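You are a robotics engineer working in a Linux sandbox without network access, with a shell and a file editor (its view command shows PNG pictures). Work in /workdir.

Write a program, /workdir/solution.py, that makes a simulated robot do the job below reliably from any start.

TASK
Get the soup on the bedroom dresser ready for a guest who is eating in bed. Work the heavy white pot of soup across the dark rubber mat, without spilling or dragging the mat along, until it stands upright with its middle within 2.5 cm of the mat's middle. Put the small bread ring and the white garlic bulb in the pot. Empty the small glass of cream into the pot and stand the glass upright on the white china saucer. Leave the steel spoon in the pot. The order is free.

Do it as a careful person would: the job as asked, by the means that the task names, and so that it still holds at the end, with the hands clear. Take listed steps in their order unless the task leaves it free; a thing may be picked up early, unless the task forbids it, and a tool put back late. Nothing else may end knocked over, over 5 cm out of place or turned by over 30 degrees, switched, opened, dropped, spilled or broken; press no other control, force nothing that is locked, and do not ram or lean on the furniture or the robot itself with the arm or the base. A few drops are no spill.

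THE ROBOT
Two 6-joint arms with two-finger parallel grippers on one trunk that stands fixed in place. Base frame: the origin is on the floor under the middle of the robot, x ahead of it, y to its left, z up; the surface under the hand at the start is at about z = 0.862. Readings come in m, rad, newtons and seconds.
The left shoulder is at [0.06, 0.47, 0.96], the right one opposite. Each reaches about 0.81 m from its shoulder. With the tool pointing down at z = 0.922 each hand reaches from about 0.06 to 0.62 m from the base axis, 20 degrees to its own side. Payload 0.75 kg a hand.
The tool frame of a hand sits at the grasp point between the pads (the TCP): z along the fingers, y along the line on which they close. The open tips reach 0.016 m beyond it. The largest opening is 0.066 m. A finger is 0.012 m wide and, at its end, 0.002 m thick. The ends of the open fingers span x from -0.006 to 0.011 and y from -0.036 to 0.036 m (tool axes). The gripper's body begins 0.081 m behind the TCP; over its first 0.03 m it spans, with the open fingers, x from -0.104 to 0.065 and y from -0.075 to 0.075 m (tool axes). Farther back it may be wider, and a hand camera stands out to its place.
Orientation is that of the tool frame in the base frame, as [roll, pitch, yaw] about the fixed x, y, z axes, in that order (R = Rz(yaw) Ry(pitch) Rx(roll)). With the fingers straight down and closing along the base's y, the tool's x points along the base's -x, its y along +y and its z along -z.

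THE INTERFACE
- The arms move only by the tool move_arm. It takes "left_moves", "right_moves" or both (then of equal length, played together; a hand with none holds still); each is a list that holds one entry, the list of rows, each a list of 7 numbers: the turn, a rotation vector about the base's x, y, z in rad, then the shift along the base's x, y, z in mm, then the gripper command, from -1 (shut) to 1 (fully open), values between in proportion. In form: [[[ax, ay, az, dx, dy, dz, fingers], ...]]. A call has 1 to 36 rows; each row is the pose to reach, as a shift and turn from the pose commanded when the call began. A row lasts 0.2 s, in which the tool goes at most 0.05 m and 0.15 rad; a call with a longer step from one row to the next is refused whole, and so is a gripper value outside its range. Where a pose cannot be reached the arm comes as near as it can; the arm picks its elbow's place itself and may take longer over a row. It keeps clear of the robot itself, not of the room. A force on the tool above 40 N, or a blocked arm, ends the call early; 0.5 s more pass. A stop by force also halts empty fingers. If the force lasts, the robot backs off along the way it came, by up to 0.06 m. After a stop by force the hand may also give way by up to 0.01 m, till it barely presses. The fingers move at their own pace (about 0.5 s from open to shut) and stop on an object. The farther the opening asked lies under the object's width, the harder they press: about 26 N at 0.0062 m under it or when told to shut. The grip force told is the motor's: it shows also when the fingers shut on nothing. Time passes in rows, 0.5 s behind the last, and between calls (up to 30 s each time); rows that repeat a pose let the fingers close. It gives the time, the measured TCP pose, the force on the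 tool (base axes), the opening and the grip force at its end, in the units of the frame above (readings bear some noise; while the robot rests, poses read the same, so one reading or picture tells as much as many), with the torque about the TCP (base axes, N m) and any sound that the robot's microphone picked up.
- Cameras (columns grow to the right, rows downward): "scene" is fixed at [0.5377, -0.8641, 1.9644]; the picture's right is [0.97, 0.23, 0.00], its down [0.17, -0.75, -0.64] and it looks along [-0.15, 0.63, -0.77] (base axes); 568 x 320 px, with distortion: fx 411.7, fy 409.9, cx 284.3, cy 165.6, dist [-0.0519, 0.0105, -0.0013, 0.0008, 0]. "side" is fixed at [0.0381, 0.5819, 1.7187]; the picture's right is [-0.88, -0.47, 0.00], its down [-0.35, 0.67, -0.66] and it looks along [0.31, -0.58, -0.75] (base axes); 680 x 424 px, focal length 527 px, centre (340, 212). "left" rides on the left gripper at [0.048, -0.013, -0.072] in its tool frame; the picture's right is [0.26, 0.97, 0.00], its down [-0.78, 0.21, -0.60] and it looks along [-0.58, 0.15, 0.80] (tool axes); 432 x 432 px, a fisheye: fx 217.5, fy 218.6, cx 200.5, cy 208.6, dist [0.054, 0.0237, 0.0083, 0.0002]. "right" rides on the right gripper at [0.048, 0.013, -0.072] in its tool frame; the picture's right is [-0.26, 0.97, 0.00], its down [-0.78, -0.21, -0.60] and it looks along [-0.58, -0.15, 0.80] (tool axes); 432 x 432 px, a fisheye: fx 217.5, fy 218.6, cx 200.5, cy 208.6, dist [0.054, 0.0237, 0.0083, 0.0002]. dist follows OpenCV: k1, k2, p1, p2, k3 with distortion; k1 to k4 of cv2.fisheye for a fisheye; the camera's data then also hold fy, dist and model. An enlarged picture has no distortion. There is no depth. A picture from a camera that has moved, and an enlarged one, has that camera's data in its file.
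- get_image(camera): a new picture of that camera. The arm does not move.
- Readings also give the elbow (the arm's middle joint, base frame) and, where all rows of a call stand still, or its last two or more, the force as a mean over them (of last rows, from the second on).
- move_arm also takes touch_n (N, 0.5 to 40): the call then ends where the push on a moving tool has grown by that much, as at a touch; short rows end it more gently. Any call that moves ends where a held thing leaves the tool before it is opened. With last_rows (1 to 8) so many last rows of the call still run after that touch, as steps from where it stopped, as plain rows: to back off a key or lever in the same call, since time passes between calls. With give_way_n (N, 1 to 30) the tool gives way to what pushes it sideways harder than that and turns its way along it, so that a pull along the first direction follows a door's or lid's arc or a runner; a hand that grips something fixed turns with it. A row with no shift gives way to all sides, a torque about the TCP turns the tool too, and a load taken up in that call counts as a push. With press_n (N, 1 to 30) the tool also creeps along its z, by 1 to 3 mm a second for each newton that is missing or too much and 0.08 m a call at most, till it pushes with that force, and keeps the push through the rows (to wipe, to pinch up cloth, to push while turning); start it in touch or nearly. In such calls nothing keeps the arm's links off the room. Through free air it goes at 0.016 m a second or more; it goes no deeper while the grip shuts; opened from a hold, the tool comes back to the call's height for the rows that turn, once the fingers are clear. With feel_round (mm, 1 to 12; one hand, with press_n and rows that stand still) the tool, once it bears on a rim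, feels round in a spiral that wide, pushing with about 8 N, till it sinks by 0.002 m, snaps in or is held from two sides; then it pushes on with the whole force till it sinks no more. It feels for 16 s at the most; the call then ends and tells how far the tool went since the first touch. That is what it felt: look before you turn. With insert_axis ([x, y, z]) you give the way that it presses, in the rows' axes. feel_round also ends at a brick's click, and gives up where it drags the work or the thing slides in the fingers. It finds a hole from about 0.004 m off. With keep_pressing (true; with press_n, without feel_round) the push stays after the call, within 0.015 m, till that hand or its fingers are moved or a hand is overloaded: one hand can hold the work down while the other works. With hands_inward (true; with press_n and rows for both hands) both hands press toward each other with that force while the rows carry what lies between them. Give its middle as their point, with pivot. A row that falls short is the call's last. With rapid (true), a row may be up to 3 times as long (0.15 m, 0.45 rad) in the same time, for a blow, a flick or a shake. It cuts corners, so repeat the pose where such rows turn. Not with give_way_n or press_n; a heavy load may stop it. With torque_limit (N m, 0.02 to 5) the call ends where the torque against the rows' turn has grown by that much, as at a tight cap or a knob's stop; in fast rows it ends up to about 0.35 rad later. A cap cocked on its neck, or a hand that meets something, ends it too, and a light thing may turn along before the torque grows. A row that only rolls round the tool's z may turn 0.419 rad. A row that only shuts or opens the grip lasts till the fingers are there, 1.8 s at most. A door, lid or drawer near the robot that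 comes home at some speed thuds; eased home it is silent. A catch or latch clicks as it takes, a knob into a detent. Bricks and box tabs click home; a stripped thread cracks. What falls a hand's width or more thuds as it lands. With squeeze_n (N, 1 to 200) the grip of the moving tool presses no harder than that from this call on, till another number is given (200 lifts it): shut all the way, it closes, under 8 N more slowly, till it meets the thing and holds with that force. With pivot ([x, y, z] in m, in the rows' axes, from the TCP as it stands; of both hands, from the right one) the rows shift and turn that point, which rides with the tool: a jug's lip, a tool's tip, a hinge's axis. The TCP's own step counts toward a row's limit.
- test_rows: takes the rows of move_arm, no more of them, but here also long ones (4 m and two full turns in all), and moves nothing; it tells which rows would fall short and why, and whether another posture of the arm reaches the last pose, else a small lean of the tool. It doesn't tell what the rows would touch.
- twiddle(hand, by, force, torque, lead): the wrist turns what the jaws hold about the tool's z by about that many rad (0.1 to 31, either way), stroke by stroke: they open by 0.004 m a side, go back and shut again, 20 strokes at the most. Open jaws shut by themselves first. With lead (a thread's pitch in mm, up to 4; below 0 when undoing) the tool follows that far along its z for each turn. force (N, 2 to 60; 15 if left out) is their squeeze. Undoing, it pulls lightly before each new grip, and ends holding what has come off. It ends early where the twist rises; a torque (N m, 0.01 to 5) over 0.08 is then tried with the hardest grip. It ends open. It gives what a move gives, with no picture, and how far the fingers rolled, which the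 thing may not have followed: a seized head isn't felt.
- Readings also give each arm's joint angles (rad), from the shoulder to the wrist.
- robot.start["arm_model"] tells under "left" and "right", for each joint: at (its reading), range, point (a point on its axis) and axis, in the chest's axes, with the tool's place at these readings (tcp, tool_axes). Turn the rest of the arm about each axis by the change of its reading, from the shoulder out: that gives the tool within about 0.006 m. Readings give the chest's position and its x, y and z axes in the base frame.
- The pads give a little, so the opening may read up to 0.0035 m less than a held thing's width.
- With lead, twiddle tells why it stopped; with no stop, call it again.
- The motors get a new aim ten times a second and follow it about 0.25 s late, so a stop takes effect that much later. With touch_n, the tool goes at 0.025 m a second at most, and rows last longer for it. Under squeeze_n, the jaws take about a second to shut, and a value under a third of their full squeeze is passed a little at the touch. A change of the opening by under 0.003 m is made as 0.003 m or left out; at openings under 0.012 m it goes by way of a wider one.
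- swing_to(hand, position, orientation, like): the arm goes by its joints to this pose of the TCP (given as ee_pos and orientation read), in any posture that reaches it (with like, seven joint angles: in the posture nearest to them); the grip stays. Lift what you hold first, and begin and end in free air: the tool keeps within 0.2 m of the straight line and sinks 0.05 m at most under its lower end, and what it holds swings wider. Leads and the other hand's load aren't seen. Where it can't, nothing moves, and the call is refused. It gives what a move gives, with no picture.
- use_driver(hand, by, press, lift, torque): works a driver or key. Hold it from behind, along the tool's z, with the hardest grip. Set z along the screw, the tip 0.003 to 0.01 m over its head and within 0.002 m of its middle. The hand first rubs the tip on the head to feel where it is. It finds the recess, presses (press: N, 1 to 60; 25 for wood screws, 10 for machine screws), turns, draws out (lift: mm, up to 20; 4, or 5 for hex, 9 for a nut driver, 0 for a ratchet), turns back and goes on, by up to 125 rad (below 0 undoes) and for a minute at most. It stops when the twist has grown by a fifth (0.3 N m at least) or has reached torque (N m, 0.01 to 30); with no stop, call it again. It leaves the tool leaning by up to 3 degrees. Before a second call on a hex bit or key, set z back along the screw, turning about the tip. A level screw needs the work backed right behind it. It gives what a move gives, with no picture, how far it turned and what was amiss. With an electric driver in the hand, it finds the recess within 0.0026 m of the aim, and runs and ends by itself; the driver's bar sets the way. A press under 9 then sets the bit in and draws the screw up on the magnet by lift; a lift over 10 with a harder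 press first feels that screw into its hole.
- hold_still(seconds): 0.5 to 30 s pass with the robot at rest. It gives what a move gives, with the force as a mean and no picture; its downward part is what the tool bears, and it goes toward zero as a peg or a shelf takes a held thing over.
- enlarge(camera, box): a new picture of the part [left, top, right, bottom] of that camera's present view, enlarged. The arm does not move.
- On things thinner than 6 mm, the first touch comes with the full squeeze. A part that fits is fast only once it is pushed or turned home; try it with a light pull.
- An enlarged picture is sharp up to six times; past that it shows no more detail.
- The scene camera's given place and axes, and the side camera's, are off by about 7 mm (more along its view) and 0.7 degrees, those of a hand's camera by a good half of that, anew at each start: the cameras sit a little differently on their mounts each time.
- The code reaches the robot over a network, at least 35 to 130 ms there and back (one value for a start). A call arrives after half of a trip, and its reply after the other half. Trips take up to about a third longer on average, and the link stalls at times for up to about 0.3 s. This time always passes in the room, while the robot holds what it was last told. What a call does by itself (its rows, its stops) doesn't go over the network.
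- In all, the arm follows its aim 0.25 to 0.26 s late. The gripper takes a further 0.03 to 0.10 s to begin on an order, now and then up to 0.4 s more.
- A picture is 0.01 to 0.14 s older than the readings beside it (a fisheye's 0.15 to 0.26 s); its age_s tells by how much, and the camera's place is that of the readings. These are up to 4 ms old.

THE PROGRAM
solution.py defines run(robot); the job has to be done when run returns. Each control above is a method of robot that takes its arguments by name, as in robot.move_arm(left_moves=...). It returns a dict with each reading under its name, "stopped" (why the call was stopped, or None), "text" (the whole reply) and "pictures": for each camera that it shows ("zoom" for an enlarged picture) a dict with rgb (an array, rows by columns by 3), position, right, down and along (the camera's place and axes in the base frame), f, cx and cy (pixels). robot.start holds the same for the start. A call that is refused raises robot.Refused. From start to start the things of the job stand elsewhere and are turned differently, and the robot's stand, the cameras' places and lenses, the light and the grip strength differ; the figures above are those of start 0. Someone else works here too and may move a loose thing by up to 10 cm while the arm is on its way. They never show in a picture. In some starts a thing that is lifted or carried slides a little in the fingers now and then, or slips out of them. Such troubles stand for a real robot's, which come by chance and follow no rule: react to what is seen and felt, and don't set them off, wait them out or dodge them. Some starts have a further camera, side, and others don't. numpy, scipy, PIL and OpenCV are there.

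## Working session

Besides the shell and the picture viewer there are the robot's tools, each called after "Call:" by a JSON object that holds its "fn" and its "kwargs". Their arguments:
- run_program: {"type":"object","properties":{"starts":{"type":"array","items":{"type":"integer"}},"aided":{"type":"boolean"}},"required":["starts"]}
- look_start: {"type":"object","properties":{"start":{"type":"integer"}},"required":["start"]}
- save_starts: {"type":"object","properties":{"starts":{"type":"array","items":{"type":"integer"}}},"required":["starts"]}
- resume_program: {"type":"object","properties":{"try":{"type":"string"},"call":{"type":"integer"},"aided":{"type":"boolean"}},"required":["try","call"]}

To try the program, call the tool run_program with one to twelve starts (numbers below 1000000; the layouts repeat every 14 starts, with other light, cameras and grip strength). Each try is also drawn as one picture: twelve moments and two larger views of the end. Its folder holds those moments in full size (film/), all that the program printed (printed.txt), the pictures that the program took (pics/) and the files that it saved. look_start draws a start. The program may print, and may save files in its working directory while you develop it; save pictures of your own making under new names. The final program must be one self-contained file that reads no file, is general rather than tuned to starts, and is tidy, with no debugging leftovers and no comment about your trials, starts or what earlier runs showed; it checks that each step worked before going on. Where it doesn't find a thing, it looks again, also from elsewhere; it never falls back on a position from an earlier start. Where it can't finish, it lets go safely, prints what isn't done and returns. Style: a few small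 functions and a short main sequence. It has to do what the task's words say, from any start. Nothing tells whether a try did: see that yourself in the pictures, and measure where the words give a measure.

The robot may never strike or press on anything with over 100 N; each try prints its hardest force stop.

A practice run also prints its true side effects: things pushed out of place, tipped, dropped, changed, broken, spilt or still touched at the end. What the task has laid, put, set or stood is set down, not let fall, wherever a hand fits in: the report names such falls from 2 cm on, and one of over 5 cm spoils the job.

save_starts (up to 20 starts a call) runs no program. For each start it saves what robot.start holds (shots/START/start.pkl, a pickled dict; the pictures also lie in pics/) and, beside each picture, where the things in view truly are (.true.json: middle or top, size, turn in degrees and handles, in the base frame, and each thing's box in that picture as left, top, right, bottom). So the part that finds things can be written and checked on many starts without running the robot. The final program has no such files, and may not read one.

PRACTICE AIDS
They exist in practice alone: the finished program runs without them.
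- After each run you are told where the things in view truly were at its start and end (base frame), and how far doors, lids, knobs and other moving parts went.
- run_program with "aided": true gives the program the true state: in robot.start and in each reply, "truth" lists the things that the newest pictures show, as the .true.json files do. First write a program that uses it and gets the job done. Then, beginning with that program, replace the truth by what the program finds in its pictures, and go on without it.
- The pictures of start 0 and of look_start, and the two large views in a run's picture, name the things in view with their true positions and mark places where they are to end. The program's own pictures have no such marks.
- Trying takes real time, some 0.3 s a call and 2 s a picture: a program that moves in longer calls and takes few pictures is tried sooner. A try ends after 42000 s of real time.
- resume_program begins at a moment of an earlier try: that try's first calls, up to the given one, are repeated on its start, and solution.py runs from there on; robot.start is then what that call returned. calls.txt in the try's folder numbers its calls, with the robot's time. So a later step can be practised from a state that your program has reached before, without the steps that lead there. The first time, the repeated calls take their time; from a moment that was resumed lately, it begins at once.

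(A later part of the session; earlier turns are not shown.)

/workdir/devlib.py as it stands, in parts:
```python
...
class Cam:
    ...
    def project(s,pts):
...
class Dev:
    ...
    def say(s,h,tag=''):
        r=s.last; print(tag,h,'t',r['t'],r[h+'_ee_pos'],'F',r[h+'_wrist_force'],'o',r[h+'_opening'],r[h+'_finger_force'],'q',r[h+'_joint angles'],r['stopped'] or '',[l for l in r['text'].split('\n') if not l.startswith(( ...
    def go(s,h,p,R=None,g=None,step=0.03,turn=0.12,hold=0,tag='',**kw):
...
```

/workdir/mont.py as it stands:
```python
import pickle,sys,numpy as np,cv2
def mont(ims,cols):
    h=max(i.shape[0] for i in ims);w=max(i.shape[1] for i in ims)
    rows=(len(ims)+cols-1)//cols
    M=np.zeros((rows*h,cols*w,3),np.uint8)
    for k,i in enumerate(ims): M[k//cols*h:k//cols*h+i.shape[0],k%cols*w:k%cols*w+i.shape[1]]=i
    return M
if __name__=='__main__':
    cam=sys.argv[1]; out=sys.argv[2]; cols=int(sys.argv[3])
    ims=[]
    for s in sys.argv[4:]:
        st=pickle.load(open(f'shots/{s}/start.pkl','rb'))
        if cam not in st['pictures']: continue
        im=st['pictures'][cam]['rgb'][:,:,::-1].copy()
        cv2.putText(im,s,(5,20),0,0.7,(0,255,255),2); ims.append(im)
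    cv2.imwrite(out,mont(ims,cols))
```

```bash
cd /workdir; cat > gsil.py <<'E'
from devlib import *
from mont import mont
L=pickle.load(open('runs/003_start8/log.pkl','rb'))
ims=[]
k=0
for tag,r,last in L:
    if tag=='grip' and r['pictures']:
        c=Cam(r['pictures']['zoom']); p=np.array(last['right_ee_pos']); R=Rot.from_euler('xyz',last['right_orientation']).as_matrix()
        a=np.arange(-.12,.1,.0005); z=np.arange(-.25,.04,.0005)
        A,Z=np.meshgrid(a,z); ax=R[:,1] if k<2 else R[:,0]
        uv=c.project(p+A[...,None]*ax+Z[...,None]*R[:,2]).astype(np.float32)
        im=cv2.remap(c.rgb[:,:,::-1],uv[...,0],uv[...,1],1)
        im=(255*(im/255.)**.6).astype(np.uint8)
        for v in np.arange(-.12,.1,.02): cv2.line(im,(int((v+.12)/.0005),0),(int((v+.12)/.0005),600),(0,0,255) if abs(v)<1e-6 else (255,200,0),1)
        for v in np.arange(-.24,.04,.02): cv2.line(im,(0,int((v+.25)/.0005)),(600,int((v+.25)/.0005)),(0,0,255) if abs(v)<1e-6 else (255,200,0),1)
        ims.append(im); k+=1
cv2.imwrite('view/a.png',mont(ims[:3],3))
ims=[r['pictures'][tag[3:]]['rgb'][:,:,::-1] for tag,r,last in L if tag.startswith('cal')]
ims=[ims[i] for i in (0,1,5,9,10,12)]+[r['pictures']['zoom']['rgb'][:,:,::-1] for tag,r,last in L if tag=='hz']
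print([{k:(v if k!='rgb' else v.shape) for k,v in r['pictures']['zoom'].items()} for tag,r,last in L if tag=='hz'][0])
print({k:(v if k!='rgb' else v.shape) for k,v in [r for tag,r,last in L if tag=='calright'][-1]['pictures']['right'].items()})
cv2.imwrite('view/b.png',mont(ims,4))
E
python3 gsil.py
```

```text
{'position': array([ 0.2047, -0.1897,  1.0952]), 'right': array([0.2267, 0.9695, 0.0932]), 'down': array([ 0.4419, -0.1875,  0.8773]), 'along': array([ 0.868 , -0.1577, -0.4708]), 'f': 369.4, 'cx': 217.0, 'cy': 368.7, 'age_s': 0.216, 'rgb': (432, 432, 3)}
{'position': array([ 0.2047, -0.1897,  1.0952]), 'right': array([0.2266, 0.9695, 0.0931]), 'down': array([ 0.4419, -0.1874,  0.8773]), 'along': array([ 0.868 , -0.1577, -0.4708]), 'f': 217.5, 'cx': 200.5, 'cy': 208.6, 'fy': 218.6, 'dist': array([0.054 , 0.0237, 0.0083, 0.0002]), 'model': 'fisheye', 'age_s': 0.234, 'rgb': (432, 432, 3)}
```

View /workdir/view/a.png

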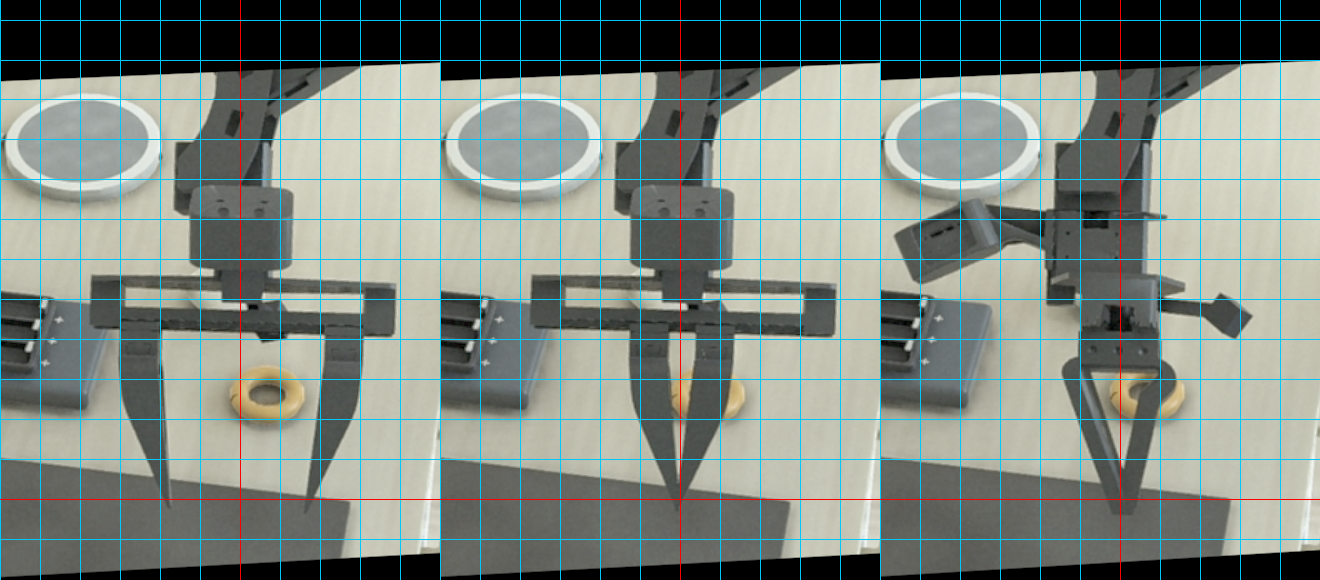

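View /workdir/view/b.png

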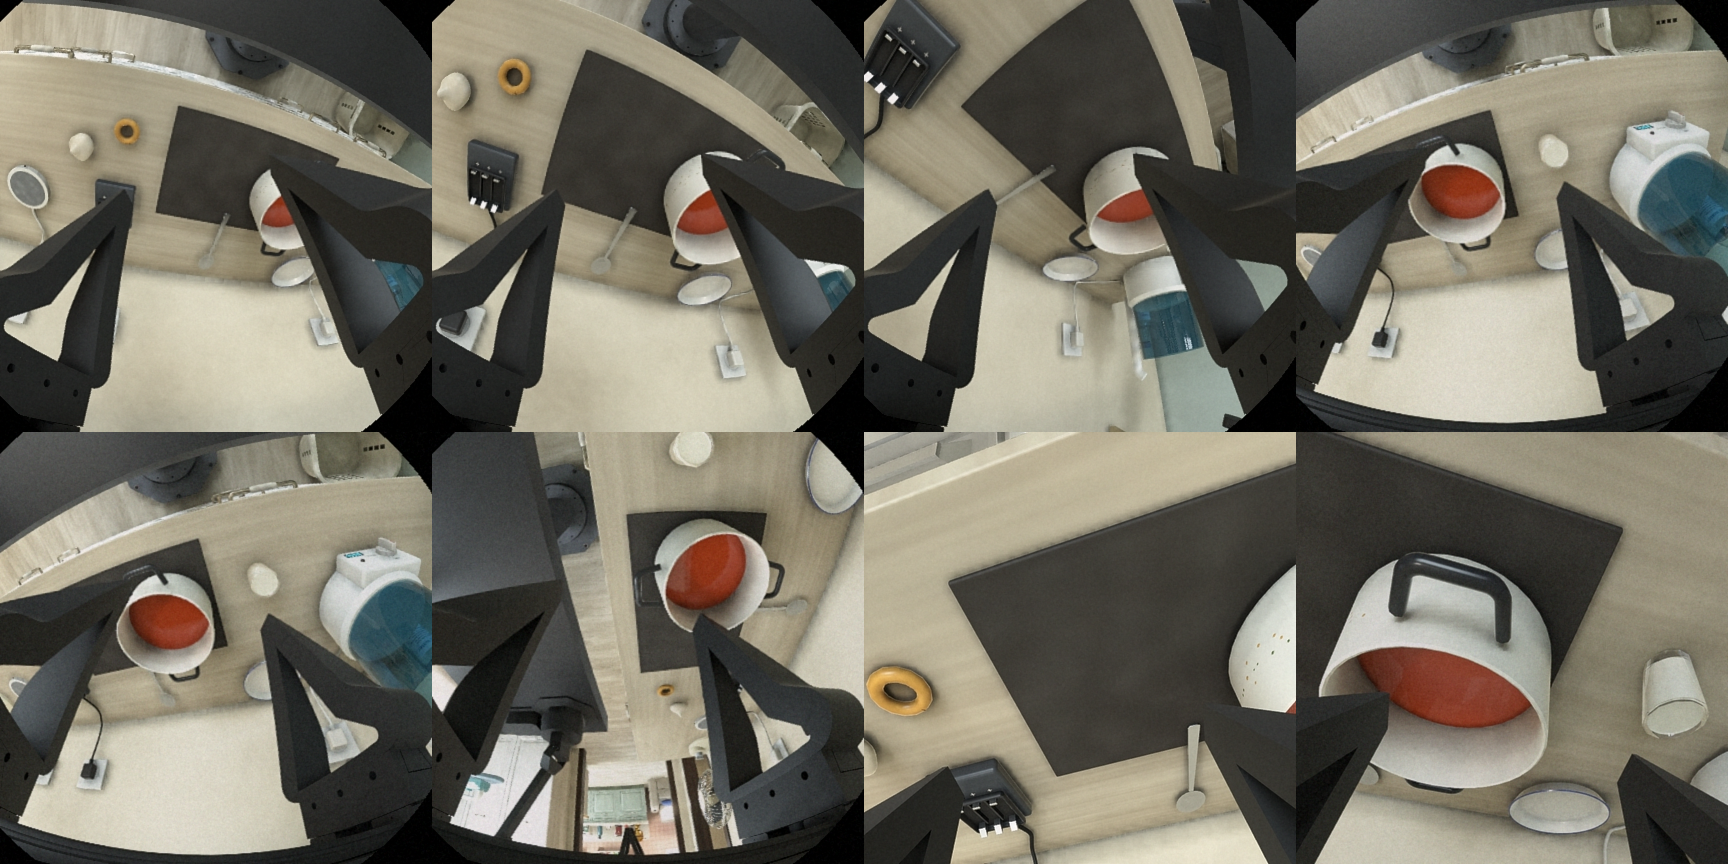

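```bash
cd /workdir; cat > cal.py <<'E'
from devlib import *
import sys,copy
from scipy.optimize import least_squares
from scipy.ndimage import map_coordinates
def moved(c,x):
    d=copy.copy(c); d.p=c.p+x[3:]; d.R=c.R@Rot.from_rotvec(x[:3]).as_matrix().T; return d
def outline(m):
    P=[];N=[]
    for s in(-1,1):
        for t in np.linspace(-.16,.16,50): P.append([m[0]+s*.11,m[1]+t,.866]);N.append([s,0,0])
        for t in np.linspace(-.105,.105,34): P.append([m[0]+t,m[1]+s*.165,.866]);N.append([0,s,0])
    return np.array(P),np.array(N,float)
def fit(c,m):
    P,N=outline(m); P=P.copy(); P[((c.p-P)*N).sum(1)>0,2]=.862
    g=cv2.cvtColor(c.rgb,cv2.COLOR_RGB2GRAY).astype(float); x=np.zeros(6)
    for rng in (25,20,12,6,4,3):
        d=moved(c,x); u=d.project(P); t=d.project(P+np.cross(N,[0,0,1])*.001)-u; n=np.c_[t[:,1],-t[:,0]]; n/=np.linalg.norm(n,axis=1)[:,None]
        n*=np.sign(((d.project(P+N*.001)-u)*n).sum(1))[:,None]
        s=np.arange(-rng-2,rng+2.01,.25); S=u[:,None]+n[:,None]*s[None,:,None]
        v=map_coordinates(g,[S[...,1]-.5,S[...,0]-.5],order=1,cval=np.nan); e=np.nan_to_num(v[:,8:]-v[:,:-8]); i=e.argmax(1); ok=(e.max(1)>45)
        q=S[np.arange(len(P)),i+4]
        f=lambda x:np.r_[(((moved(c,x).project(P)-q)*n).sum(1))[ok],x[:3]/.1,x[3:]/.02]
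        r=least_squares(f,x,loss='cauchy',f_scale=max(.5,rng/6)); x=r.x
    return x,ok.sum(),np.median(abs(r.fun)),np.sqrt(np.diag(np.linalg.inv(r.jac.T@r.jac)))*.3
if __name__=='__main__':
  np.set_printoptions(precision=1,suppress=True,linewidth=200)
  for run in sys.argv[1:]:
    L=pickle.load(open(run+'/log.pkl','rb')); m=[t for t in L[0][1]['truth'] if t['name']=='bar mat'][0]['centre']
    out=[]
    for tag,r,last in L:
        if tag.startswith('cal'):
            h=tag[3:]; c=Cam(r['pictures'][h]); x,n,e,sd=fit(c,m)
            Rt=Rot.from_euler('xyz',last[h+'_orientation']).as_matrix(); p=np.array(last[h+'_ee_pos'])
            dt=c.p+x[3:]+Rot.from_rotvec(x[:3]).apply(p-c.p)-p
            print(h[0],'rot base',np.degrees(x[:3]),'tool',np.degrees(Rt.T@x[:3]),'cam',x[3:]*1e3,'tcp',dt*1e3,n,'%.2f sd %.1f'%(e,np.degrees(sd[:3].max())))
            out.append((h,x,sd,last,c.p,c.R))
    pickle.dump((out,L[0][1]['arm_model']),open(run+'/cal.pkl','wb')); print()
E
python3 cal.py runs/003_start6 runs/003_start8 runs/003_start11
```

```text
r rot base [0.9 0.  1. ] tool [-0.8 -0.4 -1. ] cam [-1.6 -3.7  1.4] tcp [-1.9 -1.7  1.6] 114 0.23 sd 0.7
r rot base [0.6 1.2 0.8] tool [-1.2  0.6 -0.8] cam [ 5.2 -0.9  5.7] tcp [3.3 0.4 4.9] 112 0.17 sd 0.5
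r rot base [1.7 4.5 1. ] tool [-2.6  3.6 -2.1] cam [24.5 -7.4 19.3] tcp [17.9 -4.5 17.6] 79 0.25 sd 0.4
r rot base [-0.4 -6.8  0.6] tool [ 6.2  2.6 -1.4] cam [-36.6   6.5 -29.4] tcp [-29.2   6.1 -29.2] 129 0.28 sd 0.3
r rot base [ 0.4 -3.   1. ] tool [-1.  -2.8 -1.2] cam [-15.9  -2.  -16. ] tcp [-12.1  -0.6 -13.2] 106 0.06 sd 0.4
r rot base [ 0.6 -0.2  0.8] tool [-0.1 -0.7 -0.8] cam [-1.7 -0.9  1.8] tcp [-2.1  0.2  2.4] 105 0.03 sd 0.9
r rot base [0.8 0.  0.9] tool [-0.8 -0.  -0.9] cam [-2.8 -3.2  1.7] tcp [-2.6 -1.4  1.5] 122 0.22 sd 0.3
r rot base [-1.5 -5.5 -1.6] tool [ 5.7 -1.5 -0.9] cam [-16.3  17.6 -25. ] tcp [-10.3  15.1 -21.7] 88 0.23 sd 0.2
r rot base [0.1 0.2 0.8] tool [-0.4  0.2 -0.7] cam [-2.9 -1.6  2.1] tcp [-2.8 -0.4  1.8] 116 0.23 sd 0.2
l rot base [11.1  4.5 -0.2] tool [-7.3  9.4  0.2] cam [  26.2 -109.5   73. ] tcp [ 20.3 -95.   68.3] 119 0.24 sd 0.7
l rot base [-2.  -2.4 -1.5] tool [-0.  -3.1  1.5] cam [ -5.6 -10.4  -1.4] tcp [ -3.2 -14.    1.3] 106 0.01 sd 0.3
l rot base [-12.1 -16.    1. ] tool [  5.9 -19.2   0.8] cam [ -26.3   22.8 -119.1] tcp [  -3.7    6.3 -109.2] 74 0.24 sd 0.4
l rot base [-1.5 -1.9 -1.2] tool [-2.1 -0.8  1.3] cam [-5.6 -9.4 -2.8] tcp [ -4.6 -11.1  -1.4] 125 0.24 sd 0.2
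l rot base [-1.4 -1.6 -2. ] tool [ 1.9 -1.2  1.9] cam [-5.1 -7.6 -0.8] tcp [ -2.7 -11.2   0.5] 127 0.23 sd 0.3
l rot base [-4.3 -1.2 -2.5] tool [ 0.7 -4.5  2.3] cam [ 2.8 23.9 -7.4] tcp [ 1.8 17.8 -2.6] 86 0.23 sd 0.3
l rot base [-2.  -1.5 -1.9] tool [ 1.8 -1.9  1.8] cam [-6.3 -6.6 -4.9] tcp [ -4.3 -10.8  -3.5] 94 0.25 sd 0.4
l rot base [36.1 37.4 -3.3] tool [14.4 49.9 -3.4] cam [ 245.1 -219.8  235.8] tcp [ 195.2 -175.   196.8] 88 0.03 sd 0.4
l rot base [-0.7 -0.9 -2.4] tool [ 1.7 -1.   1.8] cam [ -7.2 -10.2  -0.5] tcp [ -6.  -13.9   0.6] 110 0.21 sd 0.3

r rot base [ 2.5 -0.1 -0. ] tool [-2.1 -1.3  0. ] cam [-7.8  2.  -3.2] tcp [-7.7  5.1 -2.5] 120 0.23 sd 0.2
r rot base [ 2.7  0.8 -0.3] tool [-2.6 -1.1  0.3] cam [-2.   0.8 -2. ] tcp [-2.9  4.1 -1.6] 112 0.08 sd 0.5
r rot base [3.9 9.5 0.3] tool [-6.4  7.6 -2.7] cam [71.6 -6.6 -5.1] tcp [57.2 -0.7 -8. ] 103 0.23 sd 1.3
r rot base [ 1.9 -6.1 -0.4] tool [ 6.4  0.3 -0.2] cam [-37.8   7.  -33.7] tcp [-30.3   9.1 -31.2] 128 0.27 sd 0.3
r rot base [ 2.8 -3.3  0.2] tool [-3.3 -2.7 -0.2] cam [-19.8  -0.6 -22.8] tcp [-15.8   2.9 -20.3] 108 0.22 sd 0.3
r rot base [ 2.8  0.4 -0.5] tool [-1.3 -2.4  0.8] cam [-1.2  0.4 -3.9] tcp [-1.2  3.2 -1.7] 109 0.05 sd 0.9
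r rot base [ 2.3  0.8 -0.2] tool [-2.3  0.8  0.1] cam [-6.5  2.9 -1.8] tcp [-7.6  5.7 -3.1] 121 0.22 sd 0.3
r rot base [ 0.9 -5.5 -3.1] tool [ 5.2 -3.6  0.8] cam [-18.4  21.  -27.2] tcp [-11.   19.  -21.5] 103 0.23 sd 0.2
r rot base [ 2.2  1.  -0.3] tool [-1.9  1.   1.2] cam [-5.3  2.9 -3.1] tcp [-6.1  4.3 -4.9] 117 0.23 sd 0.2
l rot base [16.  13.7  0.8] tool [-7.1 19.9 -0.9] cam [ 80.4 -94.3 114.1] tcp [ 62.4 -72.7 103.9] 113 0.27 sd 0.9
l rot base [13.3 10.9  0.9] tool [-5.9 16.2 -0.9] cam [ 66.3 -86.6 104.4] tcp [ 51.7 -68.   95. ] 114 0.20 sd 0.9
l rot base [33.5 25.5  5.8] tool [-17.3  38.   -8.3] cam [ 185.4 -256.2   99.6] tcp [ 147.  -206.3  102. ] 102 0.28 sd 0.5
l rot base [1.7 0.8 0.1] tool [ 1.3  1.3 -0.1] cam [3.5 4.4 2.6] tcp [2.7 6.3 1. ] 118 0.24 sd 0.2
l rot base [1.9 0.7 0.2] tool [-2.   0.4  0. ] cam [1.5 0.7 4.1] tcp [0.6 3.1 3.9] 138 0.18 sd 0.2
l rot base [1.5 1.3 0.1] tool [-0.   2.  -0.1] cam [1.8 6.2 1.7] tcp [ 0.4  8.  -0.3] 110 0.05 sd 0.7
l rot base [1.5 0.9 0. ] tool [-0.3  1.7  0. ] cam [0.4 5.8 0.5] tcp [-0.6  7.5 -1.1] 111 0.02 sd 0.7
l rot base [-5.8 13.4 -7.5] tool [16.2  1.9  1.2] cam [ 63.5   5.4 -50. ] tcp [ 43.8  -4.4 -52.5] 68 0.99 sd 0.2
l rot base [2.2 0.2 1. ] tool [-2.4  0.2  0.1] cam [ 1.  -1.3  2.6] tcp [0.7 1.6 2.9] 111 0.23 sd 0.3

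r rot base [ 4.1 -1.   0.6] tool [-3.1 -3.  -0.6] cam [-1.4  1.7  3.1] tcp [-0.2  7.4  5.1] 118 0.22 sd 0.8
r rot base [ 4.4 -1.1  0.3] tool [-2.7 -3.7 -0.3] cam [ 0.6  1.4 -0.8] tcp [1.9 7.3 1.9] 110 0.02 sd 0.4
r rot base [  3.1 -16.9  -0.6] tool [  2.4 -16.9   1.7] cam [-59.9   9.5 -89. ] tcp [-36.1  13.6 -79. ] 84 0.24 sd 0.2
r rot base [ 3.6 -7.8  0.4] tool [ 8.5 -0.8 -1.1] cam [-37.4  15.6 -29.6] tcp [-29.   19.7 -25.2] 127 0.26 sd 0.2
r rot base [ 3.7 -4.8  0.7] tool [-4.6 -4.  -0.7] cam [-21.4  -0.6 -18.6] tcp [-15.6   4.5 -14.7] 113 0.02 sd 0.3
r rot base [ 4.2 -1.4 -0.2] tool [-0.1 -4.4  0.4] cam [ 3.1  4.1 -1. ] tcp [4.8 8.5 3.6] 97 0.03 sd 1.1
r rot base [ 4.2 -0.9  0.6] tool [-4.2 -1.  -0.6] cam [-9.9  0.5 -1.1] tcp [-8.6  6.4 -1.1] 110 0.24 sd 0.3
r rot base [  0.9 -13.7  -5. ] tool [12.5 -7.7 -0.2] cam [-21.8  39.  -59.8] tcp [ -6.9  34.9 -45.9] 83 0.20 sd 0.1
r rot base [ 3.4 -0.1  1.3] tool [-3.6 -0.2  0.3] cam [-9.6  2.5  0.6] tcp [-9.3  6.9  0.1] 122 0.23 sd 0.2
l rot base [9.1 0.1 3.3] tool [-7.9  4.6 -3.2] cam [-23.2 -94.9  53. ] tcp [-22.9 -80.4  52. ] 118 0.29 sd 0.4
l rot base [ 9.3 -0.2  2. ] tool [-7.3  5.7 -2.1] cam [-13.  -82.3  44.3] tcp [-12.3 -68.7  42.3] 121 0.23 sd 0.3
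l rot base [ 7.5 -9.6  1.1] tool [-9.3 -6.4 -4.6] cam [-25.5 -55.7 -27.2] tcp [-11.9 -44.4 -20.9] 74 0.39 sd 2.6
l rot base [-2.5  0.9  1.6] tool [-0.1 -2.4 -1.8] cam [-10.5   5.1   8.3] tcp [-9.9  2.3 10.8] 127 0.24 sd 0.2
l rot base [-2.9  0.7  1.4] tool [ 2.5  1.  -1.8] cam [-10.   -6.6  13.2] tcp [-11.2  -8.8  11.8] 136 0.15 sd 0.2
l rot base [-2.6  0.3  1.7] tool [ 0.9 -2.3 -1.9] cam [-14.3   1.6   7.3] tcp [-13.2  -0.3   9.4] 111 0.03 sd 0.4
l rot base [-2.6  0.6  1.3] tool [ 2.6  0.  -1.4] cam [-9.2 -5.1 11.1] tcp [-10.   -7.2  10.5] 96 0.22 sd 0.6
l rot base [32.9 49.  -0.4] tool [ 23.5  53.  -10.9] cam [ 313.2 -193.3  212.7] tcp [ 250.4 -151.4  175.2] 94 0.07 sd 0.3
l rot base [-1.6  1.   1.6] tool [ 0.8  1.  -2.2] cam [-17.  -18.   11.9] tcp [-18.1 -17.2  10.3] 126 0.23 sd 0.2
```

```bash
cd /workdir; cat > tips.py <<'E'
from devlib import *
from mont import mont
ims=[]
for h in ('right','left'):
  for sg in (-1,1):
    acc=[]
    for s in range(20):
        st=pickle.load(open(f'shots/{s}/start.pkl','rb'))
        c=Cam(st['pictures'][h]); p=np.array(st[h+'_ee_pos']); R=Rot.from_euler('xyz',st[h+'_orientation']).as_matrix()
        if sg==1 and h=='right': print(s,np.round(R.T@(c.p-p),4),np.round(c.R@R,2)[2],np.round(c.R@R,2)[0],c.f,c.c,c.model,c.rgb.shape)
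        A,Z=np.meshgrid(np.arange(-.04,.04,.0002),np.arange(-.05,.03,.0002))
        uv=c.project(p+A[...,None]*R[:,0]+Z[...,None]*R[:,2]+sg*.033*R[:,1]).astype(np.float32)-.5
        acc.append(cv2.remap(c.rgb[:,:,::-1],uv[...,0],uv[...,1],1))
    im=(255*(np.median(acc,0)/255.)**.6).astype(np.uint8)
    for v in np.arange(-.04,.04,.01): cv2.line(im,(int((v+.04)/.0002),0),(int((v+.04)/.0002),600),(0,0,255) if abs(v)<1e-6 else (255,200,0),1)
    for v in np.arange(-.05,.04,.01): cv2.line(im,(0,int((v+.05)/.0002)),(600,int((v+.05)/.0002)),(0,0,255) if abs(v)<1e-6 else (255,200,0),1)
    ims.append(im)
cv2.imwrite('view/a.png',mont(ims,4))
E
python3 tips.py; python3 mont.py right view/b.png 5 1 2 3 4 5 7 9 10 12 13; python3 -c "
import cv2; a=cv2.imread('/workdir/view/b.png'); cv2.imwrite('/workdir/view/b.png',cv2.resize(a,None,fx=.65,fy=.65,interpolation=3))"
```

```text
0 [ 0.048   0.0131 -0.0735] [-0.58 -0.15  0.8 ] [-0.26  0.97  0.  ] [217.5 218.6] [200.5 208.6] fisheye (432, 432, 3)
1 [ 0.048   0.0131 -0.0737] [-0.58 -0.15  0.8 ] [-0.26  0.97  0.  ] [217.5 218.6] [200.5 208.6] fisheye (432, 432, 3)
2 [ 0.0479  0.0134 -0.0736] [-0.58 -0.15  0.8 ] [-0.25  0.97  0.  ] [217.5 218.6] [200.5 208.6] fisheye (432, 432, 3)
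3 [ 0.0477  0.0131 -0.0736] [-0.58 -0.15  0.8 ] [-0.26  0.97  0.  ] [217.5 218.6] [200.5 208.6] fisheye (432, 432, 3)
4 [ 0.0468  0.0128 -0.0724] [-0.58 -0.15  0.8 ] [-0.26  0.97 -0.  ] [217.5 218.6] [200.5 208.6] fisheye (432, 432, 3)
5 [ 0.0476  0.0132 -0.0739] [-0.58 -0.15  0.8 ] [-0.26  0.97 -0.  ] [217.5 218.6] [200.5 208.6] fisheye (432, 432, 3)
6 [ 0.0479  0.0134 -0.0734] [-0.58 -0.15  0.8 ] [-0.26  0.97  0.  ] [217.5 218.6] [200.5 208.6] fisheye (432, 432, 3)
7 [ 0.0481  0.0133 -0.0732] [-0.58 -0.15  0.8 ] [-0.26  0.97  0.  ] [217.5 218.6] [200.5 208.6] fisheye (432, 432, 3)
8 [ 0.0478  0.013  -0.0734] [-0.58 -0.15  0.8 ] [-0.26  0.97 -0.  ] [217.5 218.6] [200.5 208.6] fisheye (432, 432, 3)
9 [ 0.0478  0.0131 -0.0733] [-0.58 -0.15  0.8 ] [-0.26  0.97  0.  ] [217.5 218.6] [200.5 208.6] fisheye (432, 432, 3)
10 [ 0.0481  0.013  -0.0733] [-0.58 -0.15  0.8 ] [-0.26  0.97  0.  ] [217.5 218.6] [200.5 208.6] fisheye (432, 432, 3)
11 [ 0.0481  0.013  -0.0735] [-0.58 -0.15  0.8 ] [-0.26  0.97 -0.  ] [217.5 218.6] [200.5 208.6] fisheye (432, 432, 3)
12 [ 0.0479  0.0133 -0.0735] [-0.58 -0.15  0.8 ] [-0.26  0.97 -0.  ] [217.5 218.6] [200.5 208.6] fisheye (432, 432, 3)
13 [ 0.0481  0.0132 -0.0736] [-0.58 -0.15  0.8 ] [-0.26  0.97  0.  ] [217.5 218.6] [200.5 208.6] fisheye (432, 432, 3)
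14 [ 0.0478  0.0132 -0.0737] [-0.58 -0.15  0.8 ] [-0.26  0.97 -0.  ] [217.5 218.6] [200.5 208.6] fisheye (432, 432, 3)
15 [ 0.048   0.0128 -0.0735] [-0.58 -0.15  0.8 ] [-0.26  0.97  0.  ] [217.5 218.6] [200.5 208.6] fisheye (432, 432, 3)
16 [ 0.0479  0.0129 -0.0735] [-0.58 -0.15  0.8 ] [-0.26  0.97  0.  ] [217.5 218.6] [200.5 208.6] fisheye (432, 432, 3)
17 [ 0.0479  0.0129 -0.0736] [-0.58 -0.15  0.8 ] [-0.26  0.97 -0.  ] [217.5 218.6] [200.5 208.6] fisheye (432, 432, 3)
18 [ 0.0479  0.0133 -0.0735] [-0.58 -0.15  0.8 ] [-0.26  0.97  0.  ] [217.5 218.6] [200.5 208.6] fisheye (432, 432, 3)
19 [ 0.0476  0.0131 -0.0734] [-0.58 -0.15  0.8 ] [-0.26  0.97  0.  ] [217.5 218.6] [200.5 208.6] fisheye (432, 432, 3)
```

View /workdir/view/a.png

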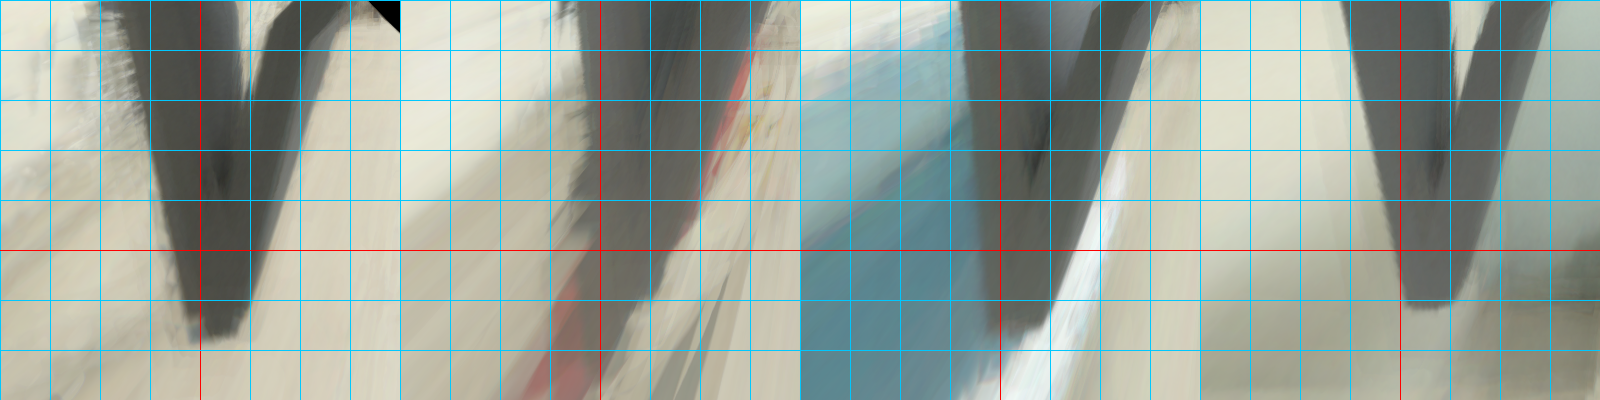

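View /workdir/view/b.png

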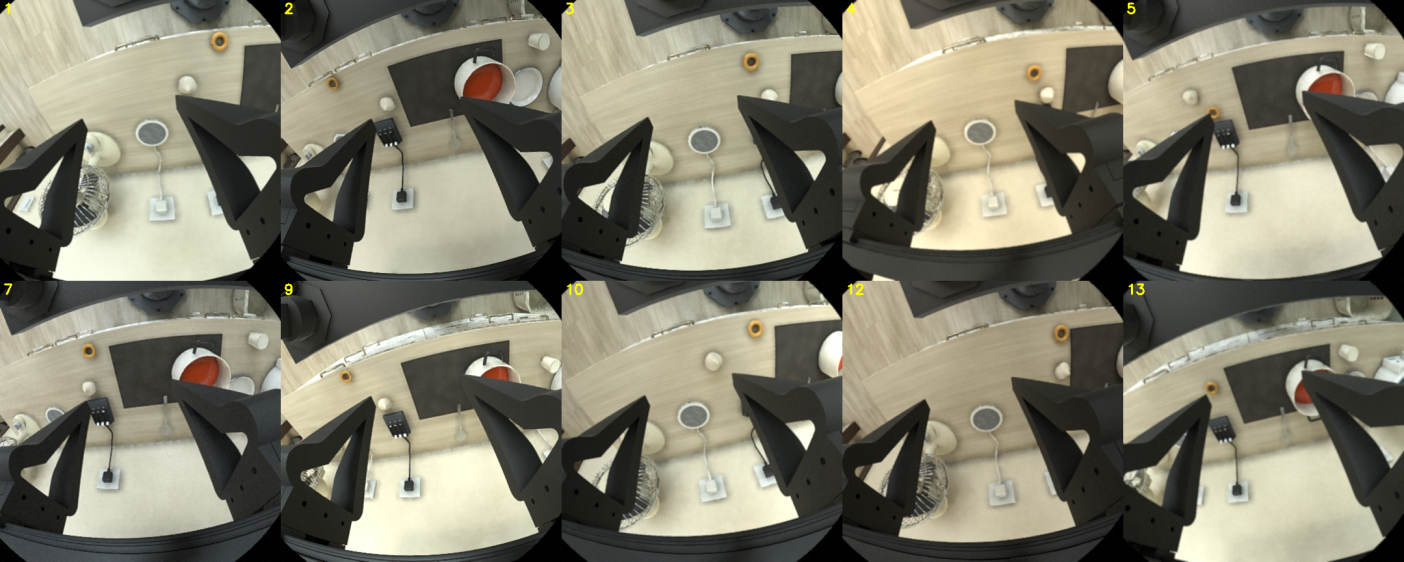

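```bash
cd /workdir; cat > cal2.py <<'E'
from cal import *
def fk(model,q):
    T=np.eye(4)
    for a,p,d in zip(model['axis'],model['point'],np.array(q)-model['at']):
        R=Rot.from_rotvec(np.array(a)*d).as_matrix(); p=np.array(p)+[0,0,.96]; E=np.eye(4); E[:3,:3]=R; E[:3,3]=p-R@p; T=T@E
    return T
def fmask(c,p,R,o=.066):
    m=np.zeros(c.rgb.shape[:2],np.uint8)
    for s in(-1,1):
        pts=[[x,s*(o/2+y),z] for x0,x1,y0,y1,z in [(-.006,.011,0,.003,.016),(-.016,.02,.002,.016,-.02),(-.028,.03,.005,.027,-.055),(-.022,.022,.006,.027,-.081)] for x in(x0,x1) for y in(y0,y1)]
        cv2.fillConvexPoly(m,cv2.convexHull(c.project(p+np.array(pts)@R.T).astype(np.int32)),1)
    return cv2.dilate(m,np.ones((31,31)))>0
def edges(c,d,P,N,rng,mask,pot):
    g=cv2.cvtColor(c.rgb,cv2.COLOR_RGB2GRAY).astype(float)
    u=d.project(P); t=d.project(P+np.cross(N,[0,0,1])*.001)-u; n=np.c_[t[:,1],-t[:,0]]; n/=np.linalg.norm(n,axis=1)[:,None]
    n*=np.sign(((d.project(P+N*.001)-u)*n).sum(1))[:,None]
    s=np.arange(-rng-2,rng+2.01,.1); S=u[:,None]+n[:,None]*s[None,:,None]
    g[mask]=np.nan
    v=map_coordinates(g,[S[...,1]-.5,S[...,0]-.5],order=1,cval=np.nan)
    from scipy.ndimage import gaussian_filter1d
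    e=np.nan_to_num(gaussian_filter1d(v,7,axis=1,order=1))*(np.roll(v,20,1)<95); e=e[:,20:-20]; i=e.argmax(1); ok=e.max(1)>1.5
    for z in np.linspace(.866,.951,8):
        X=P+(d.p-P)*((z-P[:,2])/(d.p[2]-P[:,2]))[:,None]; ok&=np.linalg.norm(X[:,:2]-pot[:2],axis=1)>.085
        if z>.92: ok&=~((abs(X[:,1]-pot[1])<.04)&(abs(X[:,0]-pot[0])<.12))
    return S[np.arange(len(P)),i+20][ok],n[ok],P[ok]
np.set_printoptions(precision=1,suppress=True,linewidth=200)
for run in sys.argv[1:]:
    L=pickle.load(open(run+'/log.pkl','rb')); T={t['name']:t for t in L[0][1]['truth']}; m=T['bar mat']['centre']; pot=np.array(T['small enamel pot']['centre'])
    for h in('right','left'):
        model=L[0][1]['arm_model'][h]; V=[]
        for tag,r,last in L:
            if tag=='cal'+h:
                c=Cam(r['pictures'][h]); R=Rot.from_euler('xyz',last[h+'_orientation']).as_matrix(); p=np.array(last[h+'_ee_pos'])
                V.append((c,p,R,np.array(last[h+'_joint angles']),fmask(c,p,R)))
        def cam(v,x):
            c,p,R,q,_=v; D=fk(model,q+np.insert(x[:6],2,0))@np.linalg.inv(fk(model,q))
            d=moved(c,np.r_[R@x[6:9],R@x[9:12]]); d.p=D[:3,:3]@d.p+D[:3,3]; d.R=d.R@D[:3,:3].T; d.D=D; return d
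        x=np.zeros(12)
        for rng in (22,18,12,8,5,4):
            E=[]
            for v in V:
                P,N=outline(m); P[((v[0].p-P)*N).sum(1)>0,2]=.862; E.append(edges(v[0],cam(v,x),P,N,rng,v[4],pot))
            f=lambda x:np.r_[np.concatenate([((cam(v,x).project(P)-q)*n).sum(1) for v,(q,n,P) in zip(V,E)]),x[:6]/.04,x[6:9]/.005,x[9:]/.003]
            r=least_squares(f,x,loss='cauchy',f_scale=max(.5,rng/6)); x=r.x
        print(run,h,'dq',np.degrees(x[:6]),'mount',np.degrees(x[6:9]),x[9:]*1e3,'med %.2f'%np.median(abs(r.fun)))
        for v,(q,n,P) in zip(V,E):
            d=cam(v,x); r=least_squares(lambda y:np.r_[((moved(d,y).project(P)-q)*n).sum(1),y[:3]/.02,y[3:]/.005],np.zeros(6),loss='cauchy',f_scale=.5); y=r.x
            print('   model rot',np.degrees(Rot.from_matrix(d.D[:3,:3]).as_rotvec()),'tcp',(d.D[:3,:3]@v[1]+d.D[:3,3]-v[1])*1e3,'resid',np.degrees(y[:3]),y[3:]*1e3,len(P),'%.2f'%np.median(abs(r.fun)))
E
python3 cal2.py runs/003_start6 runs/003_start11 runs/003_start8
```

```text
runs/003_start6 right dq [-0.  -0.3  0.2  0.5 -0.2 -0.8] mount [-0.2 -0.1 -0. ] [ 0.4 -1.4 -1.5] med 0.10
   model rot [0.5 0.2 0.9] tcp [-1.6  0.4  0.6] resid [-0. -0. -0.] [-0.3  0.1  0.4] 85 0.09
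   model rot [0.5 0.2 0.9] tcp [-1.5  0.6  1. ] resid [-0.1  0.  -0. ] [ 0.5  0.5 -0.2] 79 0.07
   model rot [0.8 0.2 0.8] tcp [-1.4  0.7  0.6] resid [-0. -0. -0.] [ 0.6  0.1 -0.6] 60 0.07
   model rot [0.4 0.1 0.8] tcp [-1.6  0.5  0.6] resid [ 0.   0.1 -0. ] [ 0.  -0.3  1.2] 104 0.07
   model rot [0.4 0.1 0.9] tcp [-1.6  0.4  0.5] resid [-0.  -0.1  0. ] [-0.4  0.1  0.4] 94 0.05
   model rot [ 0.5 -0.   0.8] tcp [-1.4  0.8  1.2] resid [-0.1 -0.  -0. ] [-0.   0.4  0. ] 95 0.07
   model rot [0.4 0.3 0.9] tcp [-1.6  0.2  0.9] resid [ 0. -0.  0.] [-0.4 -0.  -0.4] 91 0.06
   model rot [ 0.4 -0.2  0.6] tcp [-1.2  0.6  0.6] resid [-0.1 -0.   0.1] [-0.2 -0.2  0.9] 56 0.06
   model rot [0.1 0.4 0.7] tcp [-1.6 -0.2 -0.1] resid [ 0.  -0.1  0. ] [-0.4 -0.1 -0.2] 106 0.06
runs/003_start6 left dq [ 0.7 -0.5  0.9  0.1 -2.8 -0.9] mount [-0.1  0.2  0. ] [-0.6 -1.2  1. ] med 0.28
   model rot [-2.  -1.3 -1.7] tcp [-0.7 -9.1 -0.6] resid [-0.1 -0.   0.2] [-1.6 -0.4  1.4] 51 0.07
   model rot [-2.  -1.3 -1.7] tcp [ -0.7 -10.3   0.1] resid [-0.6 -0.5  0.2] [-0.5 -0.8  2.5] 51 0.07
   model rot [-2.2 -1.3 -1.1] tcp [-0.5 -8.5 -3.2] resid [-0.   0.1  0.1] [-0.9 -0.1  0.6] 43 0.08
   model rot [-2.  -1.4 -1.6] tcp [-1.1 -8.5 -0.1] resid [ 0.5 -0.2  0.3] [-2.6 -3.3  1.1] 82 0.07
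   model rot [-1.9 -1.3 -1.8] tcp [-1.1 -8.6 -0. ] resid [ 0.1 -0.3 -0.3] [-0.9 -0.1 -0.3] 97 0.06
   model rot [-1.7 -1.7 -1.6] tcp [-0.3 -9.7  0.9] resid [0.2 0.1 0.6] [-0.6 -1.2 -0.2] 61 0.09
   model rot [-2.1 -1.  -1.8] tcp [-2.3 -9.9  0.2] resid [ 0.  -0.5 -0.1] [-2.4 -0.2 -2.3] 68 0.07
   model rot [-1.7 -1.8 -1.3] tcp [-0.7 -6.2  1.3] resid [-0.2  0.1  0.2] [-0.2 -3.   0.3] 46 0.07
   model rot [-1.6 -0.6 -2.8] tcp [-4.  -8.8 -0.3] resid [ 0.1 -0.2 -0. ] [-0.9 -0.5  0.1] 91 0.06
runs/003_start11 right dq [ 0.4 -0.7  0.7  2.1 -3.2  0.3] mount [ 0.3 -0.9  0. ] [ 2.3 -4.6  1.5] med 0.37
   model rot [ 3.8 -0.6  0.8] tcp [-2.3 12.3  1.4] resid [ 0.2 -0.  -0.1] [-1.8 -0.3  1.7] 85 0.07
   model rot [ 3.8 -0.7  0.5] tcp [-2.4 13.1  2.3] resid [-0.   0.  -0.1] [ 0.6 -0.1 -0.3] 84 0.06
   model rot [ 3.6 -1.2 -0. ] tcp [-0.7 12.  -1.2] resid [ 0.3  0.3 -0.3] [-0.7 -1.  -0.4] 64 0.12
   model rot [ 3.8 -0.6  0.4] tcp [-2.3 12.2  2.9] resid [-0.2  0.4 -0.1] [-0.8  0.3  6.1] 108 0.06
   model rot [ 3.8 -0.5  0.6] tcp [-2.7 12.2  2.4] resid [ 0.  -0.2 -0. ] [-1.1 -0.4  2.6] 97 0.05
   model rot [ 3.7 -1.2  0.1] tcp [-0.7 13.2  4.3] resid [-0.2  0.1 -0.3] [-0.2 -1.7  0. ] 89 0.05
   model rot [3.8 0.4 0.6] tcp [-5.6 11.8  1.7] resid [ 0.4 -0.2 -0.1] [-1.4  0.5 -1.4] 79 0.07
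   model rot [ 3.5 -1.3 -1. ] tcp [1.4 9.6 5.1] resid [-0.1 -0.2  0.1] [-1.9 -1.3  4.8] 64 0.07
   model rot [3.7 1.  1.3] tcp [-6.9 11.2 -0.5] resid [ 0.  -0.2  0.2] [-2.1 -0.1  1.5] 109 0.05
runs/003_start11 left dq [ 0.  -0.5  0.6  1.9 -1.5  2. ] mount [0.5 0.1 0. ] [  4.6  -2.1 -12.1] med 0.31
   model rot [-2.1  0.7  1.1] tcp [-3.6 -5.7  1.3] resid [0.  0.2 0.1] [-1.5  0.4  0.6] 50 0.10
   model rot [-2.1  0.6  1.1] tcp [-2.8 -6.3  2. ] resid [-0.  -0.1  0.5] [ 0.5 -0.5 -0.9] 50 0.06
   model rot [-1.7  0.3  1.8] tcp [-3.2 -5.9  0.9] resid [ 0.1  0.4 -0.2] [-0.8  0.2 -0.3] 44 0.12
   model rot [-2.3  1.1  1.5] tcp [-4.4 -5.8  1.6] resid [-0.1 -0.   0.1] [-0.8  0.4  0.3] 85 0.09
   model rot [-2.4  1.   1.4] tcp [-4.4 -5.7  1.1] resid [ 0. -0. -0.] [-0.2 -0.7 -1. ] 96 0.07
   model rot [-2.5  0.7  1.5] tcp [-3.  -6.8  2.6] resid [-0.   0.   0.2] [-1.1  1.2 -3.1] 75 0.08
   model rot [-2.1  0.9  1. ] tcp [-3.8 -5.8  1.9] resid [ 0.  -0.2  0.3] [-0.1 -0.4 -2.4] 68 0.08
   model rot [-2.6  1.3  2.4] tcp [-2.9 -4.7  2.4] resid [-0.1 -0.1 -0.2] [-0.  -2.7  0.2] 50 0.08
   model rot [-2.7  1.5  1.2] tcp [-5.4 -4.3 -1.4] resid [0.1 0.1 0. ] [ 0.7 -1.8 -0.4] 90 0.07
runs/003_start8 right dq [-0.4 -0.6  0.3  2.2 -1.   0.1] mount [ 0.1 -0.4 -0. ] [3.9 1.8 5.7] med 0.21
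   model rot [2.4 0.5 0.2] tcp [-2.8  4.5  2. ] resid [ 0.1 -0.  -0.1] [-0.5  0.1  0.6] 81 0.08
   model rot [ 2.5  0.5 -0.2] tcp [-2.2  4.5  2.6] resid [ 0.1  0.1 -0. ] [ 0.6 -0.  -0.7] 77 0.06
   model rot [ 2.5  0.1 -0.4] tcp [-1.7  4.8  1.4] resid [-0.   0.1 -0.1] [ 0.6 -0.  -0.9] 64 0.10
   model rot [ 2.5  0.5 -0.1] tcp [-2.7  4.8  2.6] resid [-0.1  0.2 -0.1] [-0.3  0.1  3.5] 106 0.09
   model rot [ 2.4  0.5 -0.1] tcp [-2.9  4.7  2.2] resid [-0.1 -0.1  0. ] [-0.7 -0.4  0.9] 96 0.06
   model rot [ 2.5  0.1 -0.5] tcp [-1.2  4.6  3.9] resid [-0.1  0.  -0. ] [-0.   0.3 -0.1] 92 0.05
   model rot [ 2.2  1.2 -0.2] tcp [-3.6  3.6  2.2] resid [ 0.2 -0.  -0.1] [-0.9  0.4 -0. ] 71 0.08
   model rot [ 2.4 -0.2 -1.1] tcp [0.4 4.4 4.3] resid [-0.  -0.1 -0.1] [-0.8 -0.3  1.9] 59 0.08
   model rot [ 2.1  1.4 -0.3] tcp [-4.   2.7 -0.6] resid [ 0.3 -0.   0.1] [-1.3 -0.7  2. ] 107 0.08
runs/003_start8 left dq [-0.3  0.6 -1.1 -0.4  2.1 -0.5] mount [ 0.1  0.1 -0. ] [ 1.2 -0.3 -1.2] med 0.23
   model rot [1.6 0.5 0.1] tcp [ 0.6  6.2 -0.2] resid [ 0.   0.9 -0.1] [-0.3 -0.  -0.6] 12 0.03
   model rot [1.6 0.5 0.1] tcp [ 0.6  6.2 -0.2] resid [ 0.1 -0.   0.1] [ 0.6 -0.7 -0.3] 54 0.08
   model rot [ 1.6  0.5 -0.2] tcp [0.8 6.  0.7] resid [-0.  -0.1  0.1] [ 1.  -0.1 -0.4] 45 0.07
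   model rot [ 1.7  0.4 -0. ] tcp [ 1.4  5.5 -0. ] resid [-0.1  0.2  0.1] [ 1.1 -0.4 -0.5] 84 0.09
   model rot [1.7 0.4 0.1] tcp [ 1.3  5.6 -0. ] resid [ 0.   0.2 -0. ] [ 1.3 -0.4  1.1] 101 0.08
   model rot [1.6 0.6 0. ] tcp [ 0.3  6.8 -1.2] resid [0.  0.1 0. ] [-0.1  0.2 -0.5] 65 0.06
   model rot [1.6 0.6 0.1] tcp [ 0.3  6.7 -1.1] resid [-0.   0.1  0. ] [ 0.  -0.  -0.5] 64 0.07
   model rot [ 1.7  0.4 -0.3] tcp [ 1.9  3.4 -0.4] resid [0.1 0.1 0.3] [-0.3  1.9 -0.2] 33 0.06
   model rot [1.7 0.1 0.8] tcp [2.7 5.2 0.6] resid [ 0.1  0.1 -0. ] [ 0.6 -0.6  0.3] 82 0.07
```

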